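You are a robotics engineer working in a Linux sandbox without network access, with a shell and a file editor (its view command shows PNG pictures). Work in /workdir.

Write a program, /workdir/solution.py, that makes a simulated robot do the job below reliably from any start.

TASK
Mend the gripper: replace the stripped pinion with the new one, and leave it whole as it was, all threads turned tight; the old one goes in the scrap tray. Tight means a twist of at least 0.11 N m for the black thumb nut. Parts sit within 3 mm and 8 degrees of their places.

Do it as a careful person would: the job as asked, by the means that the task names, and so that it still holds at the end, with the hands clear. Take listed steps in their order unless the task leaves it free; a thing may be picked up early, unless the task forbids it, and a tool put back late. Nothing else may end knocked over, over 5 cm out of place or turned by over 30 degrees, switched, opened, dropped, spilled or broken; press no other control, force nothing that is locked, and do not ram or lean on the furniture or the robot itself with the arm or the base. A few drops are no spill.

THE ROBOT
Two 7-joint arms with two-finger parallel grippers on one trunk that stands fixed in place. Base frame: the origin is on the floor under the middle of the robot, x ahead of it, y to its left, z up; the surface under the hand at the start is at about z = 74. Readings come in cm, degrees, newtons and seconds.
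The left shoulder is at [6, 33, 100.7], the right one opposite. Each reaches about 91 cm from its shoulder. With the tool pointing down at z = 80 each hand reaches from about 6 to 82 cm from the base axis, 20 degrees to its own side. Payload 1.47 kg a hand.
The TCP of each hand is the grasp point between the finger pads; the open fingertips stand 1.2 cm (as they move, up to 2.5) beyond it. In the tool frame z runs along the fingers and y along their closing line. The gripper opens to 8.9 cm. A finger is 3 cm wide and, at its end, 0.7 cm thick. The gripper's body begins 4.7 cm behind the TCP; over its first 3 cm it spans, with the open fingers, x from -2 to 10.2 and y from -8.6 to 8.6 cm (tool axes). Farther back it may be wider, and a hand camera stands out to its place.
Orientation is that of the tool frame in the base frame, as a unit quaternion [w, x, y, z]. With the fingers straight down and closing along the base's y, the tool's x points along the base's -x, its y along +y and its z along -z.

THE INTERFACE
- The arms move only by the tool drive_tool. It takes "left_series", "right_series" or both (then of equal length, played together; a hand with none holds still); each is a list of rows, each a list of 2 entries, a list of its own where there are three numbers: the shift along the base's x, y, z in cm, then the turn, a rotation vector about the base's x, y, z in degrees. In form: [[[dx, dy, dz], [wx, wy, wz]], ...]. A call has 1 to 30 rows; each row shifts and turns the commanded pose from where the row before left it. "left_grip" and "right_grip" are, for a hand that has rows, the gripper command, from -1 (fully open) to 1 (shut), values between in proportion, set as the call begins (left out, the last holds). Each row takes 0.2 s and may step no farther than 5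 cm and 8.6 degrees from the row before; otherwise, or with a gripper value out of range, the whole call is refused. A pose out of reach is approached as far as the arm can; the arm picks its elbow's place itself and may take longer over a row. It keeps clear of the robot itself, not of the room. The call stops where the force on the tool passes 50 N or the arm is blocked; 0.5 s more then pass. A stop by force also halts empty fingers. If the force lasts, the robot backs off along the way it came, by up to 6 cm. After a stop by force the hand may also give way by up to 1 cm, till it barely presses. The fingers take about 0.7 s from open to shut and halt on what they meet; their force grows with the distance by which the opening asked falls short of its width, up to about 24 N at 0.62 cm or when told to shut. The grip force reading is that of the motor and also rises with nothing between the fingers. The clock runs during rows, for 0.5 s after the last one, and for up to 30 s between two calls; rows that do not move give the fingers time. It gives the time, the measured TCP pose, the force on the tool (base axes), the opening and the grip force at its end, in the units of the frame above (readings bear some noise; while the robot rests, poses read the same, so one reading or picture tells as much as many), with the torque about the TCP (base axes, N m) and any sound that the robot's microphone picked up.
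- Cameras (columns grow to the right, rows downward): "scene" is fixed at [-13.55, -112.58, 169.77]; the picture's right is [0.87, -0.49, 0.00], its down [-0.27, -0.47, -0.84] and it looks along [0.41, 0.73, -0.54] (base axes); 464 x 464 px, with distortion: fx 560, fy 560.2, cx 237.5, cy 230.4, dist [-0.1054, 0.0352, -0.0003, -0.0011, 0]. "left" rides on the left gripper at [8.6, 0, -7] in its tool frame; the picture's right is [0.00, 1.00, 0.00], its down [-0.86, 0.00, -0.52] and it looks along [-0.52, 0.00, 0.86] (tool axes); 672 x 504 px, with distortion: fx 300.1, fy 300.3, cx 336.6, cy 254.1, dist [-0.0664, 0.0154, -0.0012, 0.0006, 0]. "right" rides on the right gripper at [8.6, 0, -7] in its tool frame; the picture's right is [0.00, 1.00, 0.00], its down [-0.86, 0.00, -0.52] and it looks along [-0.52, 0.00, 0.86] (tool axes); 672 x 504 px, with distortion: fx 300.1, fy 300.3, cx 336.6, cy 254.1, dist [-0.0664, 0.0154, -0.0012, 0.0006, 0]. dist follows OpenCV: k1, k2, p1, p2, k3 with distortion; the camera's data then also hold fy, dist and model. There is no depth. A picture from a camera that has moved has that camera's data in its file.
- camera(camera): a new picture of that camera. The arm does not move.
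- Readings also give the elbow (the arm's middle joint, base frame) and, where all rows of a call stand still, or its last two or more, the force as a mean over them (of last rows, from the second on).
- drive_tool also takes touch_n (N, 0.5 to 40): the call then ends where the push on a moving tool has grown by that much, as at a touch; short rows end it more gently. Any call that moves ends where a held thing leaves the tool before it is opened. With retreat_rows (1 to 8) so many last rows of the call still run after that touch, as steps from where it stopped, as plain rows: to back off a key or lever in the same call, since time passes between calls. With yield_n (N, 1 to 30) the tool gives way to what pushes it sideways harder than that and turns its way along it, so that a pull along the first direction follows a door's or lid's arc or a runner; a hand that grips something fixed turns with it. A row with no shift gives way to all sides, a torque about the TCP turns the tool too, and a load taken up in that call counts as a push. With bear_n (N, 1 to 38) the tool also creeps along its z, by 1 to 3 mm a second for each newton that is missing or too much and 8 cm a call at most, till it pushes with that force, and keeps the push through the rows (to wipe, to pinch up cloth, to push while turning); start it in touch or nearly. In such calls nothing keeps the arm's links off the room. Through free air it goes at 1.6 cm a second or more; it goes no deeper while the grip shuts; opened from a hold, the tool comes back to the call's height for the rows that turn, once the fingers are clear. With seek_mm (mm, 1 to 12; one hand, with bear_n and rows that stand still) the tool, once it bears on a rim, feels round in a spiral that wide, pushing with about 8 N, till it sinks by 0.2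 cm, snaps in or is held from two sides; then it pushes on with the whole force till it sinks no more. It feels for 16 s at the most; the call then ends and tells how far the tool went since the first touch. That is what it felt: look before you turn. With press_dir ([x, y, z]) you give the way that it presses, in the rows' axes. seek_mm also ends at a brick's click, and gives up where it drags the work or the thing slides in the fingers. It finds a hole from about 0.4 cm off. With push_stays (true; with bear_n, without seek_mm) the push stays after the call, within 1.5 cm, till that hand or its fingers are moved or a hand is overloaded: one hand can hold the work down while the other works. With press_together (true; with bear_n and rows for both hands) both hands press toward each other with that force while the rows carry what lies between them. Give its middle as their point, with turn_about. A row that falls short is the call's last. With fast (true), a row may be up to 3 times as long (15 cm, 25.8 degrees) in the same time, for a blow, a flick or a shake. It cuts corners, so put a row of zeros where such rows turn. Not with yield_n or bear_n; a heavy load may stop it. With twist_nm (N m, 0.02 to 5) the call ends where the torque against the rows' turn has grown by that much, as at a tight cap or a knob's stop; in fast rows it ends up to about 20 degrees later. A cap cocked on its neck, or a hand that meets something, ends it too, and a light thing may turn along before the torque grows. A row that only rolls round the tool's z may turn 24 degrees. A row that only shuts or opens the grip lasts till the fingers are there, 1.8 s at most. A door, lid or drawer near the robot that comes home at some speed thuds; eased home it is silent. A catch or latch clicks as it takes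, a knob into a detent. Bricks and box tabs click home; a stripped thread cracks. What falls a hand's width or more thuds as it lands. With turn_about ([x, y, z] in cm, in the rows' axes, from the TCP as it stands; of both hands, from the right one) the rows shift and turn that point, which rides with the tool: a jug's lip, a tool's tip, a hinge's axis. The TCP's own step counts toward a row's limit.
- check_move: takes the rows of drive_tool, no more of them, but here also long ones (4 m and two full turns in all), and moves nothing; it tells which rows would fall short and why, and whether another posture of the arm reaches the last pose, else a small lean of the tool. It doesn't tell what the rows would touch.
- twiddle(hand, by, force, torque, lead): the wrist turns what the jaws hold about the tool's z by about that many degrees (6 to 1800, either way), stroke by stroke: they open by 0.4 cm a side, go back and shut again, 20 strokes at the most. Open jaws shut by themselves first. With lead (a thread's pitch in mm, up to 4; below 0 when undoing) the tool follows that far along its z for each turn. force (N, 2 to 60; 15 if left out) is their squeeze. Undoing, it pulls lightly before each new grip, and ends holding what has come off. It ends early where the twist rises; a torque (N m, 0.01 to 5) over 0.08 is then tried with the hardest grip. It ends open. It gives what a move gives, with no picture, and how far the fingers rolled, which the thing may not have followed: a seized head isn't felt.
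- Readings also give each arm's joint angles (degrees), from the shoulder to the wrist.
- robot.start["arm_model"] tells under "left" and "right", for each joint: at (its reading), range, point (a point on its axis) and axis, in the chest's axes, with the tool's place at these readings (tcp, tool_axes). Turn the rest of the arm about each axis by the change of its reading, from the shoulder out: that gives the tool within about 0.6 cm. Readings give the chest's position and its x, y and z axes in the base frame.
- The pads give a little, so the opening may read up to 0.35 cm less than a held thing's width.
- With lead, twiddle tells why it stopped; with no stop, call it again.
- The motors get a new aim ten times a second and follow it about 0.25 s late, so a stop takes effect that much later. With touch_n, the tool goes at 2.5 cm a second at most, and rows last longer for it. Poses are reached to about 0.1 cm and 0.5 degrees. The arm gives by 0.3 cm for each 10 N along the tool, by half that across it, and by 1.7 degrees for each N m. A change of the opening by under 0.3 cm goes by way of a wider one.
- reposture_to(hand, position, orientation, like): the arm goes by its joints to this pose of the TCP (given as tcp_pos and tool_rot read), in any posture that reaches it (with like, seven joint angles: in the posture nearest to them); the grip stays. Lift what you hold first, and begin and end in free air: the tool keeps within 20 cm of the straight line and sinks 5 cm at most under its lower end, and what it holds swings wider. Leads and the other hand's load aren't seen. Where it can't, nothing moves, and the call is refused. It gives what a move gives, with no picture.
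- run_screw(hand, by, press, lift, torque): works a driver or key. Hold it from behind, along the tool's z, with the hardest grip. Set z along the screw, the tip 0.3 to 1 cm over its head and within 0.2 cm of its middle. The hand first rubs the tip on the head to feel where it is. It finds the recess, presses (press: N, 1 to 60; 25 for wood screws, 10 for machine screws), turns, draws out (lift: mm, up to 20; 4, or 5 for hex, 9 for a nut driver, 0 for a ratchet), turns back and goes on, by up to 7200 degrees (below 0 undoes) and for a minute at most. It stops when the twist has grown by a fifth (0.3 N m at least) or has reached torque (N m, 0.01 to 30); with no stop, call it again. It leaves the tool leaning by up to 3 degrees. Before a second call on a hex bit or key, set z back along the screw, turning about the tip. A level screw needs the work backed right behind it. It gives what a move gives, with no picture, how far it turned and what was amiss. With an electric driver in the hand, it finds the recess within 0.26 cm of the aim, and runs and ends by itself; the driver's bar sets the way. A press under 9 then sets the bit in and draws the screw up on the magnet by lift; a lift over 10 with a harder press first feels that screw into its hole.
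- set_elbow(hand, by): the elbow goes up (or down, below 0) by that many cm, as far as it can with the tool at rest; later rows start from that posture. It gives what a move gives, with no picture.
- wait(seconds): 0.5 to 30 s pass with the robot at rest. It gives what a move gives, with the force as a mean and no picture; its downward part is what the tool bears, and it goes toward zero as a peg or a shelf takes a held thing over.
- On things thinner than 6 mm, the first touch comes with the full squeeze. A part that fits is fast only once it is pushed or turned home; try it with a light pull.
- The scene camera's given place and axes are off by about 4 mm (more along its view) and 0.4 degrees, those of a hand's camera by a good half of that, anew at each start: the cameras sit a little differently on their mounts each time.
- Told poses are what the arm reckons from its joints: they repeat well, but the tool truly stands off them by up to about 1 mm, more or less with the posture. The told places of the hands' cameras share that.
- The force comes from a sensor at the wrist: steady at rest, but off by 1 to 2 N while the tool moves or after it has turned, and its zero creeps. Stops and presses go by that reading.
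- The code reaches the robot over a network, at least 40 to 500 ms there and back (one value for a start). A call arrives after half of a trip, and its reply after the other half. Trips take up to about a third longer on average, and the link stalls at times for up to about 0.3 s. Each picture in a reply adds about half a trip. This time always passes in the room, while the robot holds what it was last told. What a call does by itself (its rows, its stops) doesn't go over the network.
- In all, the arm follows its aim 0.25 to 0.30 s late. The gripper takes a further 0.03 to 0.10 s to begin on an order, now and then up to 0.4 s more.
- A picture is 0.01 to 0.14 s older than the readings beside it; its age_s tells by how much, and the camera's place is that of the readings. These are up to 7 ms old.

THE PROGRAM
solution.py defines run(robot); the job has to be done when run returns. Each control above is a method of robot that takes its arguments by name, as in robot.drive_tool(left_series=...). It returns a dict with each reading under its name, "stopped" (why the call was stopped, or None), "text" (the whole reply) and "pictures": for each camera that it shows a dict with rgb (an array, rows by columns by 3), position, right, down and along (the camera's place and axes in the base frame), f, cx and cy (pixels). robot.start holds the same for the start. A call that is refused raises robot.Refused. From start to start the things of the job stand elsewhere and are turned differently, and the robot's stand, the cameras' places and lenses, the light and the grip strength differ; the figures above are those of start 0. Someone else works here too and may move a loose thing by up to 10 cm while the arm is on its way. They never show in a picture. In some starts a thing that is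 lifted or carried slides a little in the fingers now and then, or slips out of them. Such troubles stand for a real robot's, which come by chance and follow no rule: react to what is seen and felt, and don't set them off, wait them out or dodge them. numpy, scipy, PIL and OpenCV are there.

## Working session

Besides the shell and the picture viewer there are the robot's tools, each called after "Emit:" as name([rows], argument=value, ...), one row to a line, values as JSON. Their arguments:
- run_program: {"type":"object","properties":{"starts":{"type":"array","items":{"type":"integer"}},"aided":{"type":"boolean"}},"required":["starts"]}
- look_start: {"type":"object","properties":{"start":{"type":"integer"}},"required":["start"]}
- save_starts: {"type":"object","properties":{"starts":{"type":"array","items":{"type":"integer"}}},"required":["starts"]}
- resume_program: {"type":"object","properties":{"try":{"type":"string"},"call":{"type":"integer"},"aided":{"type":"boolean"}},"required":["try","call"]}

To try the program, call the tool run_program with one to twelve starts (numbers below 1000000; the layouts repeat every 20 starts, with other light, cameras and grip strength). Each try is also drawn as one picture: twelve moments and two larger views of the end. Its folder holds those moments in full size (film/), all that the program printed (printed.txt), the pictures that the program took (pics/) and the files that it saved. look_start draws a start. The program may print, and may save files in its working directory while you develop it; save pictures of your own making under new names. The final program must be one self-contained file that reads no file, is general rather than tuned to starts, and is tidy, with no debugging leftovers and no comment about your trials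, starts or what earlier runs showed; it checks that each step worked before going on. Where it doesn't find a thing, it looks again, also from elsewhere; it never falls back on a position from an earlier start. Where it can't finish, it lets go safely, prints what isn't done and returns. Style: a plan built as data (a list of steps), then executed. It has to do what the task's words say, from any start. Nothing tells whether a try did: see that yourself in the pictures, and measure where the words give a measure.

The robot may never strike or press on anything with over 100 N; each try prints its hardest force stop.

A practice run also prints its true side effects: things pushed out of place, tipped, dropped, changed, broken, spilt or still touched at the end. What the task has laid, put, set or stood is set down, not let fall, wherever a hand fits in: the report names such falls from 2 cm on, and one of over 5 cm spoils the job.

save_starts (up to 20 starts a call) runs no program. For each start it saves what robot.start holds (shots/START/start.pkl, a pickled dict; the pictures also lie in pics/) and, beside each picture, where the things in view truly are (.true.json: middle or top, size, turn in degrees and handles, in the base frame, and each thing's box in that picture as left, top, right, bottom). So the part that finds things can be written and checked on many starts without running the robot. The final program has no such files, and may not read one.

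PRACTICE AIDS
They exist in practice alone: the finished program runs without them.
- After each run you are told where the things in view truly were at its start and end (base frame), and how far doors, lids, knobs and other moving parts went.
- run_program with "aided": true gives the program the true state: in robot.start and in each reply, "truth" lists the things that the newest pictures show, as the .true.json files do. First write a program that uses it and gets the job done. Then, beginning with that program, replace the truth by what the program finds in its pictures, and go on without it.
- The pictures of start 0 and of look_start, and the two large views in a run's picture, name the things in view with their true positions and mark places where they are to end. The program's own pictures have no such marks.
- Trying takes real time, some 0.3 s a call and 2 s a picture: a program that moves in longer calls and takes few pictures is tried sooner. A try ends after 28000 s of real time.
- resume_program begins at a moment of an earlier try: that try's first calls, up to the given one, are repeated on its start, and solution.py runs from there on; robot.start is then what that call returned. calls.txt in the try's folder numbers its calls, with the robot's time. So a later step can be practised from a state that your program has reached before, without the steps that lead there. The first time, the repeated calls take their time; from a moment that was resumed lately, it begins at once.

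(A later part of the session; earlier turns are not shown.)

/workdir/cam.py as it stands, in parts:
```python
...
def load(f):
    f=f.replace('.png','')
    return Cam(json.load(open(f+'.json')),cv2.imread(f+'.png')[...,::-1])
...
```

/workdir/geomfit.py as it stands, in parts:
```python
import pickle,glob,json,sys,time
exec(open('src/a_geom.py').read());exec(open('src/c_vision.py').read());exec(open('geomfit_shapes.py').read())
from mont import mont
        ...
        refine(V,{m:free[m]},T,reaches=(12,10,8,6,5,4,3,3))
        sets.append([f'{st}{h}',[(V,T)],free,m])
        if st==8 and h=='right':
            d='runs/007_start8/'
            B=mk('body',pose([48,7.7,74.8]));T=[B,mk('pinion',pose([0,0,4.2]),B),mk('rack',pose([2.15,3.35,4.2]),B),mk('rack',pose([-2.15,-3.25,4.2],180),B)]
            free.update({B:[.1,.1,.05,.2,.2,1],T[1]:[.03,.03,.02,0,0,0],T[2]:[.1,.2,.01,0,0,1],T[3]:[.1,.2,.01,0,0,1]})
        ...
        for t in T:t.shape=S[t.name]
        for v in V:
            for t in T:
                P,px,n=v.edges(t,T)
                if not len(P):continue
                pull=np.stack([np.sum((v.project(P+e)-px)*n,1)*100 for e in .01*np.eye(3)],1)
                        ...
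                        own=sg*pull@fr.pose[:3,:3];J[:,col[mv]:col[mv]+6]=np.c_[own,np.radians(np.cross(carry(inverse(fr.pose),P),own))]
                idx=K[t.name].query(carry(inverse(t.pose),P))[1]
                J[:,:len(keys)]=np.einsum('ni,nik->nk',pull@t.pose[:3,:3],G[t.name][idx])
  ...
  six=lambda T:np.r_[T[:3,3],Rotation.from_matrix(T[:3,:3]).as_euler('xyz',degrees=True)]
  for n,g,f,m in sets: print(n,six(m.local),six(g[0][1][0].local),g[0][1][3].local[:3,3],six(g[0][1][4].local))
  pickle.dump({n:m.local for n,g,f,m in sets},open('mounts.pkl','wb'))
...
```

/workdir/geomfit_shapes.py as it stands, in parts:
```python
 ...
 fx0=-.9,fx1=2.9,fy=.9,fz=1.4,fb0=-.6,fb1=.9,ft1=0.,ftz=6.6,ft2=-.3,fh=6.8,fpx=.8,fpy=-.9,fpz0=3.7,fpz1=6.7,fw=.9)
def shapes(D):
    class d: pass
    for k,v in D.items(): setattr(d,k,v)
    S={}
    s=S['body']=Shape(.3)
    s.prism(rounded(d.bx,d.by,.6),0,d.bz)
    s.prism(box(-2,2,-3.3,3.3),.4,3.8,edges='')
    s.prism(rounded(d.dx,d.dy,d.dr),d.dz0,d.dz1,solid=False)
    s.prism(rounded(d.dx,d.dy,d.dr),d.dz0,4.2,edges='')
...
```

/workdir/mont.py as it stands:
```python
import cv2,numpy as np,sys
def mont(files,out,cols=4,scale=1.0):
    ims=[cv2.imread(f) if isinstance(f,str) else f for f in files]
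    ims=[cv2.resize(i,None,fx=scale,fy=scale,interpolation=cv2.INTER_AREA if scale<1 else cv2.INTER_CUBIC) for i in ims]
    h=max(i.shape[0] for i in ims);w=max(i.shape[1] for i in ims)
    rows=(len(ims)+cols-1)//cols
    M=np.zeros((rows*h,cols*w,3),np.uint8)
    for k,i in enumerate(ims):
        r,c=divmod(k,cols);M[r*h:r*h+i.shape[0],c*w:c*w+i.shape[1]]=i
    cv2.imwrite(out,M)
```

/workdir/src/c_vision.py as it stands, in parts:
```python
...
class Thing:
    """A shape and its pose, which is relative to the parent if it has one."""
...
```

View /workdir/v/a.png

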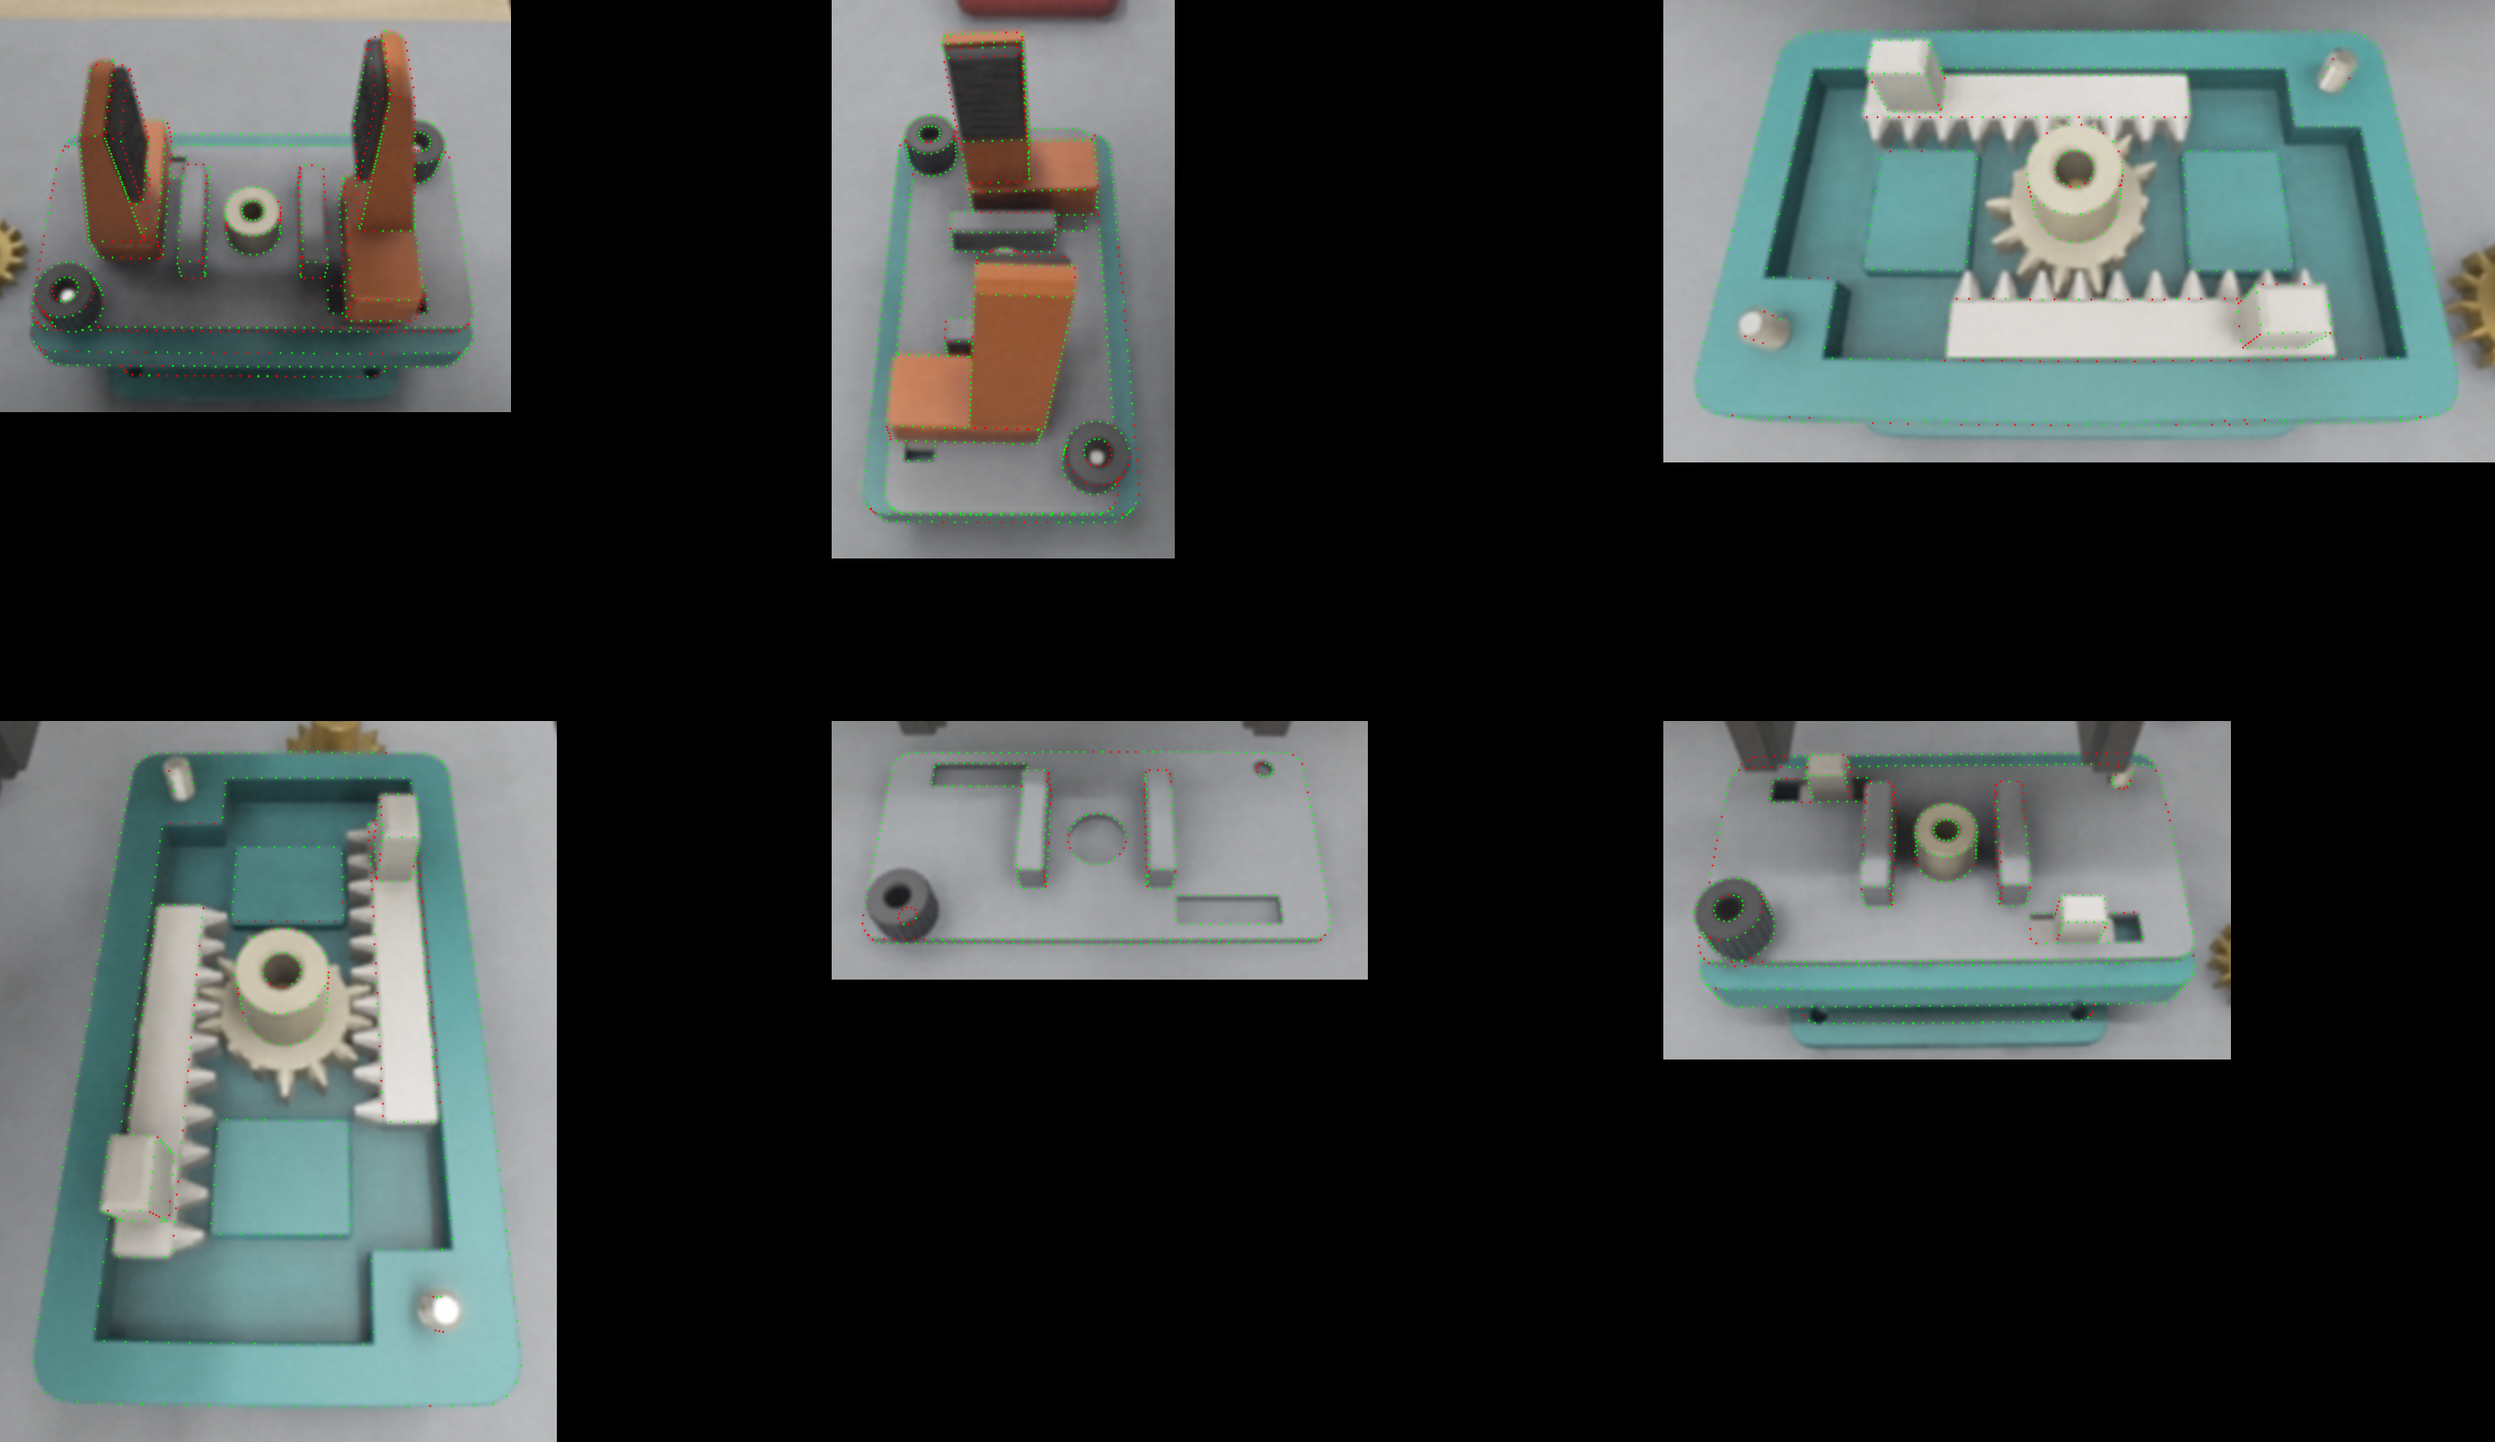

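```bash
cd /workdir; python3 - <<'E'
s=open('geomfit_shapes.py').read()
s=s.replace("def shapes(D):","D.update(bx=3.6,by=4.5,dr=.6,cr=.55,rx=1.5,ry0=1.3,ry1=2.0,rz=1.45,lx0=1.7,lx1=2.5,ly0=2.05,gy0=1.95,gy1=3.75,qx=.34,qz=2.33,ax0=-.43,ax1=.48,ay0=-5.2,ay1=1.0,px=2.64,py=5.23,fz=1.36)\ndef shapes(D):",1)
open('geomfit_shapes.py','w').write(s)
s=open('geomfit.py').read()
s=s.replace("2.15,3.35","2.1,3.13").replace("-2.15,-3.25","-2.1,-3.1")
s=s.replace("        sets.append([f'{st}{h}'","        m.lens=Thing('l',None,np.eye(4));free[m.lens]=np.array([3,3,3,0,0,0])*float(sys.argv[1])\n        sets.append([f'{st}{h}'")
s=s.replace("        for v in V:\n            for t in T:","        for v in V:\n            if not hasattr(v,'f0'):v.f0=v.focal.copy();v.c0=v.centre.copy()\n            v.focal=v.f0+m.lens.local[0,3];v.centre=v.c0+m.lens.local[1:3,3]\n            for t in T:")
s=s.replace("                idx=K[t.name]","                J[:,col[m.lens]:col[m.lens]+3]=np.c_[np.sum((px-v.centre)*n,1)/300,n]\n                idx=K[t.name]")
s=s.replace("g[0][1][3].local[:3,3],six(g[0][1][4].local))","m.lens.local[:3,3],g[0][0][0].f0,g[0][0][0].c0)")
open('geomfit.py','w').write(s)
E
python3 geomfit.py 1 | tail -25 | head -14 & python3 geomfit.py 0 > o0.txt; wait; tail -25 o0.txt | head -14;python3 geomfit.py 0 >/dev/null
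python3 -c "
import pickle,numpy as np
from scipy.spatial.transform import Rotation as R
for i in range(20):
    s=pickle.load(open(f'shots/{i}/start.pkl','rb'));o=[]
    for h in ('left','right'):
        p=s['pictures'][h];q=s[h+'_tool_rot'];r=R.from_quat(q[1:]+q[:1]).inv()
        o+=[np.round(r.apply(p['position']-s[h+'_tcp_pos']),1),np.round(r.apply(p['along']),2),p['f'],p['cx']]
    print(i,*o)
"
```

```text
1.5 0.30150425357863075
{'dx': 3.495, 'dy': 5.988, 'dr': 0.581, 'dz0': 3.768, 'dz1': 5.1, 'bx': 3.602, 'by': 4.753, 'bz': -0.012, 'px': 2.65, 'py': 5.236, 'kx': 1.398, 'ky': 4.0, 'sx': 2.282, 'sy': 4.852, 'sr': 0.208, 'sz': 6.05, 'gx': 1.114, 'gy0': 1.947, 'gy1': 3.746, 'gz': 4.591, 'cx': 2.899, 'cy': 5.997, 'cr': 0.518, 'rx': 1.489, 'ry0': 1.314, 'ry1': 1.976, 'rz': 1.423, 'ch': 0.795, 'lx0': 1.698, 'lx1': 2.495, 'ly0': 2.043, 'ly1': 4.752, 'sh': 0.246, 'nr': 0.762, 'nh': 0.331, 'nz': 1.167, 'hr': 0.754, 'hb': 0.307, 'hz': 2.384, 'pr': 1.15, 'pz': 0.882, 'qx': 0.337, 'qy': 0.502, 'qz': 2.305, 'ax0': -0.437, 'ax1': 0.473, 'ay0': -5.201, 'ay1': 1.005, 'az': 0.816, 'fx0': -0.851, 'fx1': 2.853, 'fy': 0.897, 'fz': 1.352, 'fb0': -0.581, 'fb1': 0.881, 'ft1': -0.07, 'ftz': 6.616, 'ft2': -0.535, 'fh': 6.819, 'fpx': 0.872, 'fpy': -0.86, 'fpz0': 3.647, 'fpz1': 6.671, 'fw': 0.894}
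1left [-0.16  0.21  0.1  -0.61  0.42  0.41] [48.06  3.05 74.79 -0.21  0.05  0.19] [0.2  2.06 2.52] [300.1 300.3] [336.6 254.1]
1right [ 0.15  0.08 -0.04 -0.03  0.37 -0.09] [47.89  3.   74.81  0.09  0.09 -0.03] [ 1.48  0.95 -0.5 ] [300.1 300.3] [336.6 254.1]
5left [ 0.15 -0.08  0.5  -0.79 -0.6   0.77] [58.08  8.03 74.8  -0.15  0.07 -0.67] [ 0.11 -0.96  3.  ] [300.1 300.3] [336.6 254.1]
5right [-0.    0.2   0.19 -0.01 -0.2   0.19] [58.01  7.95 74.8  -0.08 -0.2  -0.32] [-4.56 -0.14  0.47] [300.1 300.3] [336.6 254.1]
8left [-0.06  0.15  0.25 -0.05  0.1  -0.01] [48.05  8.02 74.8  -0.09 -0.03 -0.  ] [ 1.26 -1.2   0.33] [300.1 300.3] [336.6 254.1]
8right [-0.23  0.09 -0.62 -0.15 -0.1  -0.33] [47.92  8.03 74.77  0.04 -0.08  0.2 ] [ 0.37 -1.05  1.7 ] [300.1 300.3] [336.6 254.1]
11left [-0.27  0.25 -0.05  0.08  0.13 -0.67] [43.16  3.06 74.8  -0.   -0.2   0.45] [ 0.56 -2.47 -0.05] [300.1 300.3] [336.6 254.1]
11right [-0.04  0.04 -0.48 -0.2  -0.4   0.19] [42.98  2.9  74.8   0.02 -0.01 -0.14] [ 0.81 -1.12 -0.27] [300.1 300.3] [336.6 254.1]
16left [-0.07  0.05  0.32 -0.16 -0.37 -0.09] [57.91  3.05 74.8   0.05 -0.05  0.21] [-0.7  -2.13  0.89] [300.1 300.3] [336.6 254.1]
16right [ 0.08 -0.02 -0.35 -0.33  0.5  -0.16] [58.05  3.07 74.8   0.08  0.14  0.16] [ 1.56  1.87 -0.1 ] [300.1 300.3] [336.6 254.1]
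17left [-0.05 -0.05  0.74 -0.12  0.11 -0.25] [43.1  -7.06 74.8  -0.03 -0.1   0.11] [ 0.91 -0.06 -0.49] [300.1 300.3] [336.6 254.1]
17right [-0.05 -0.12 -0.18  0.01 -0.11  0.  ] [42.94 -7.05 74.81  0.04 -0.07 -0.04] [-0.02 -2.19 -0.01] [300.1 300.3] [336.6 254.1]
1.5 0.3077008261573514
{'dx': 3.495, 'dy': 5.986, 'dr': 0.576, 'dz0': 3.766, 'dz1': 5.1, 'bx': 3.603, 'by': 4.753, 'bz': -0.013, 'px': 2.649, 'py': 5.234, 'kx': 1.396, 'ky': 3.998, 'sx': 2.271, 'sy': 4.848, 'sr': 0.212, 'sz': 6.05, 'gx': 1.114, 'gy0': 1.946, 'gy1': 3.745, 'gz': 4.594, 'cx': 2.899, 'cy': 5.997, 'cr': 0.518, 'rx': 1.489, 'ry0': 1.313, 'ry1': 1.976, 'rz': 1.424, 'ch': 0.794, 'lx0': 1.698, 'lx1': 2.495, 'ly0': 2.043, 'ly1': 4.752, 'sh': 0.244, 'nr': 0.761, 'nh': 0.331, 'nz': 1.167, 'hr': 0.754, 'hb': 0.307, 'hz': 2.384, 'pr': 1.15, 'pz': 0.885, 'qx': 0.337, 'qy': 0.503, 'qz': 2.301, 'ax0': -0.437, 'ax1': 0.473, 'ay0': -5.2, 'ay1': 1.006, 'az': 0.816, 'fx0': -0.85, 'fx1': 2.853, 'fy': 0.897, 'fz': 1.349, 'fb0': -0.581, 'fb1': 0.881, 'ft1': -0.069, 'ftz': 6.609, 'ft2': -0.532, 'fh': 6.811, 'fpx': 0.872, 'fpy': -0.861, 'fpz0': 3.645, 'fpz1': 6.661, 'fw': 0.894}
1left [-0.17  0.17  0.12 -0.27  0.08  0.4 ] [48.06  3.06 74.79 -0.2   0.09  0.16] [-0.  0.  0.] [300.1 300.3] [336.6 254.1]
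1right [ 0.14  0.09  0.04 -0.1   0.21 -0.09] [47.9   3.   74.81  0.09  0.06 -0.04] [ 0.  0. -0.] [300.1 300.3] [336.6 254.1]
5left [ 0.16 -0.16  0.52 -0.49 -0.43  0.76] [58.07  8.04 74.81 -0.16  0.19 -0.65] [-0. -0.  0.] [300.1 300.3] [336.6 254.1]
5right [ 0.    0.19 -0.08  0.06 -0.17  0.19] [57.99  7.95 74.8  -0.14 -0.08 -0.31] [-0. -0.  0.] [300.1 300.3] [336.6 254.1]
8left [-0.05  0.14  0.32  0.    0.3  -0.02] [48.05  8.02 74.8  -0.1  -0.06  0.02] [ 0. -0. -0.] [300.1 300.3] [336.6 254.1]
8right [-0.23  0.08 -0.58  0.14  0.08 -0.33] [47.91  8.03 74.77  0.05 -0.09  0.21] [-0. -0.  0.] [300.1 300.3] [336.6 254.1]
11left [-0.26  0.25 -0.01  0.09  0.56 -0.68] [43.16  3.06 74.81  0.02 -0.21  0.5 ] [ 0. -0. -0.] [300.1 300.3] [336.6 254.1]
11right [-0.03  0.04 -0.43 -0.25 -0.19  0.18] [42.98  2.9  74.8   0.04 -0.01 -0.12] [ 0. -0. -0.] [300.1 300.3] [336.6 254.1]
16left [-0.07  0.04  0.28 -0.03  0.02 -0.11] [57.91  3.05 74.8   0.06 -0.03  0.26] [-0. -0.  0.] [300.1 300.3] [336.6 254.1]
16right [ 0.08 -0.02 -0.25 -0.35  0.18 -0.15] [58.05  3.07 74.8   0.1   0.13  0.13] [ 0.  0. -0.] [300.1 300.3] [336.6 254.1]
17left [-0.05 -0.04  0.8  -0.19  0.11 -0.25] [43.1  -7.06 74.8  -0.04 -0.11  0.12] [ 0. -0. -0.] [300.1 300.3] [336.6 254.1]
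17right [-0.05 -0.12 -0.18 -0.    0.29 -0.01] [42.94 -7.05 74.81  0.04 -0.06 -0.  ] [-0. -0.  0.] [300.1 300.3] [336.6 254.1]
0 [ 8.5  0.  -7. ] [-0.52 -0.    0.86] 300.1 336.6 [ 8.6 -0.  -6.9] [-0.52 -0.    0.86] 300.1 336.6
1 [ 8.5 -0.  -7. ] [-0.52  0.    0.86] 300.1 336.6 [ 8.7 -0.  -6.9] [-0.52  0.    0.86] 300.1 336.6
2 [ 8.5 -0.  -7. ] [-0.52 -0.    0.86] 300.1 336.6 [ 8.6 -0.1 -6.9] [-0.52 -0.    0.86] 300.1 336.6
3 [ 8.6 -0.  -7. ] [-0.52  0.    0.86] 300.1 336.6 [ 8.6  0.1 -6.9] [-0.52  0.    0.86] 300.1 336.6
4 [ 8.6 -0.1 -7. ] [-0.52  0.    0.86] 300.1 336.6 [ 8.6  0.1 -6.9] [-0.52  0.    0.86] 300.1 336.6
5 [ 8.5  0.  -7. ] [-0.52 -0.    0.86] 300.1 336.6 [ 8.6 -0.  -6.9] [-0.52 -0.    0.86] 300.1 336.6
6 [ 8.5 -0.  -7.1] [-0.52  0.    0.86] 300.1 336.6 [ 8.7 -0.  -6.9] [-0.52  0.    0.86] 300.1 336.6
7 [ 8.5  0.  -7. ] [-0.52  0.    0.86] 300.1 336.6 [ 8.5 -0.1 -6.9] [-0.52  0.    0.86] 300.1 336.6
8 [ 8.5 -0.  -7. ] [-0.52 -0.    0.86] 300.1 336.6 [ 8.6 -0.1 -6.9] [-0.52 -0.    0.86] 300.1 336.6
9 [ 8.5 -0.  -7. ] [-0.52 -0.    0.86] 300.1 336.6 [ 8.6  0.1 -6.9] [-0.52 -0.    0.86] 300.1 336.6
10 [ 8.6  0.  -7. ] [-0.52 -0.    0.86] 300.1 336.6 [ 8.5  0.  -6.9] [-0.52 -0.    0.86] 300.1 336.6
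11 [ 8.5 -0.  -7. ] [-0.52  0.    0.86] 300.1 336.6 [ 8.6 -0.  -6.9] [-0.52  0.    0.86] 300.1 336.6
12 [ 8.6 -0.  -7. ] [-0.52 -0.    0.86] 300.1 336.6 [ 8.6  0.1 -6.9] [-0.52 -0.    0.86] 300.1 336.6
13 [ 8.5 -0.  -7. ] [-0.52 -0.    0.86] 300.1 336.6 [ 8.6 -0.  -6.9] [-0.52 -0.    0.86] 300.1 336.6
14 [ 8.6 -0.  -7. ] [-0.52 -0.    0.86] 300.1 336.6 [ 8.6  0.  -6.9] [-0.52  0.    0.86] 300.1 336.6
15 [ 8.6 -0.  -7. ] [-0.52 -0.    0.86] 300.1 336.6 [ 8.6  0.  -6.9] [-0.52  0.    0.86] 300.1 336.6
16 [ 8.6  0.  -7. ] [-0.52  0.    0.86] 300.1 336.6 [ 8.5  0.1 -6.9] [-0.52  0.    0.86] 300.1 336.6
17 [ 8.5 -0.  -7. ] [-0.52 -0.    0.86] 300.1 336.6 [ 8.7 -0.1 -6.9] [-0.52 -0.    0.86] 300.1 336.6
18 [ 8.6  0.  -7. ] [-0.52  0.    0.86] 300.1 336.6 [ 8.6  0.  -6.9] [-0.52  0.    0.86] 300.1 336.6
19 [ 8.5 -0.  -7. ] [-0.52 -0.    0.86] 300.1 336.6 [ 8.6 -0.  -6.9] [-0.52  0.    0.86] 300.1 336.6
```

```bash
cd /workdir && ls && cat src/a_geom.py
```

```text
cam.py
geomfit.py
geomfit_shapes.py
last.sh
lib0.py
mont.py
mounts.pkl
o0.txt
pics
runs
shots
solution.py
src
start0
v
import cv2
import numpy as np
from scipy.spatial.transform import Rotation

# ---------------------------------------------------------------- poses (4 x 4, cm, degrees)

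UP = np.array([0.0, 0.0, 1.0])
ZERO = np.zeros(3)


def pose(at=ZERO, yaw=0.0, pitch=0.0, roll=0.0):
    T = np.eye(4)
    T[:3, :3] = Rotation.from_euler("ZYX", [yaw, pitch, roll], degrees=True).as_matrix()
    T[:3, 3] = at
    return T


def inverse(T):
    return np.linalg.inv(T)


def carry(T, points):
    return np.asarray(points, float) @ T[:3, :3].T + T[:3, 3]


def nudge(step):
    """The pose of a small shift (cm) and turn (rotation vector, degrees)."""
    T = np.eye(4)
    T[:3, :3] = Rotation.from_rotvec(step[3:], degrees=True).as_matrix()
    T[:3, 3] = step[:3]
    return T


def turn_between(A, B):
    """The rotation vector, in base axes, that turns pose A into pose B."""
    return Rotation.from_matrix(B[:3, :3] @ A[:3, :3].T).as_rotvec(degrees=True)


def yaw_of(T):
    return float(np.degrees(np.arctan2(T[1, 0], T[0, 0])))


def tilt_of(T):
    return float(np.degrees(np.arccos(np.clip(T[2, 2], -1, 1))))


def wrap(angle, period=360.0):
    return (angle + period / 2) % period - period / 2


def length(v):
    return np.linalg.norm(v, axis=-1)


# ---------------------------------------------------------------- shapes of the parts


def box(x0, x1, y0, y1):
    return np.array([[x0, y0], [x1, y0], [x1, y1], [x0, y1]], float)


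def circle(radius, x=0.0, y=0.0, corners=24):
    a = np.arange(corners) * 2 * np.pi / corners
    return np.c_[x + radius * np.cos(a), y + radius * np.sin(a)]


def rounded(half_x, half_y, radius):
    a = np.radians(np.add.outer([0, 90, 180, 270], [0, 22.5, 45, 67.5, 90])).ravel()
    signs = np.repeat([[1, 1], [-1, 1], [-1, -1], [1, -1]], 5, axis=0)
    return signs * [half_x - radius, half_y - radius] + radius * np.c_[np.cos(a), np.sin(a)]


class Shape:
    """Convex solids that hide what lies behind them, and sample points on the edges that show."""

    def __init__(self, spacing=0.25):
        self.spacing = spacing
        self.solids = []
        self.corners = np.zeros((0, 3))
        self.samples = np.zeros((0, 13))  # point, tangent, both face normals, is a crease

    def edge(self, a, b, normal1=UP, normal2=UP, crease=True):
        a, b = np.array(a, float), np.array(b, float)
        count = max(1, int(length(b - a) / self.spacing + 0.37))
        points = a + np.outer((np.arange(count) + 0.5) / count, b - a)
        rest = np.r_[(b - a) / length(b - a), normal1, normal2, crease]
        self.samples = np.vstack([self.samples, np.c_[points, np.tile(rest, (count, 1))]])

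    def outline(self, polygon, z, normal=UP):
        for a, b in zip(polygon, np.roll(polygon, -1, axis=0)):
            self.edge([*a, z], [*b, z], normal, normal)

    def prism(self, polygon, low, high, axes=(0, 1, 2), edges="top side bottom", solid=True):
        """A counter-clockwise convex polygon in two of the axes, drawn out along the third."""
        frame = np.eye(3)[list(axes)]
        along = np.roll(polygon, -1, axis=0) - polygon
        normals = np.c_[along[:, 1], -along[:, 0], 0 * along[:, 0]] / length(along)[:, None] @ frame
        bottom, top = (np.c_[polygon, np.full(len(polygon), z)] @ frame for z in (low, high))
        for i, normal in enumerate(normals):
            j = (i + 1) % len(polygon)
            if "top" in edges:
                self.edge(top[i], top[j], normal, frame[2])
            if "bottom" in edges:
                self.edge(bottom[i], bottom[j], normal, -frame[2])
            if "side" in edges:
                self.edge(bottom[i], top[i], normal, normals[i - 1], normal @ normals[i - 1] < 0.8)
        self.corners = np.vstack([self.corners, bottom, top])
        if solid:
            self.solids.append((np.vstack([normals, frame[2], -frame[2]]),
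                                np.r_[np.sum(normals * bottom, axis=1), high, -low]))

    def hides(self, eye, points):
        """Which of the points have one of the solids between them and the eye (own frame)."""
        hidden = np.zeros(len(points), bool)
        for normals, offsets in self.solids:
            start = points @ normals.T - offsets + 0.01
            rate = (eye - points) @ normals.T
            cross = -start / np.where(np.abs(rate) < 1e-9, 1e-9, rate)
            enter = np.where(rate < -1e-9, cross, 0).max(axis=1)
            leave = np.where(rate >= -1e-9, cross, 1).min(axis=1)
            hidden |= enter < leave
        return hidden
```

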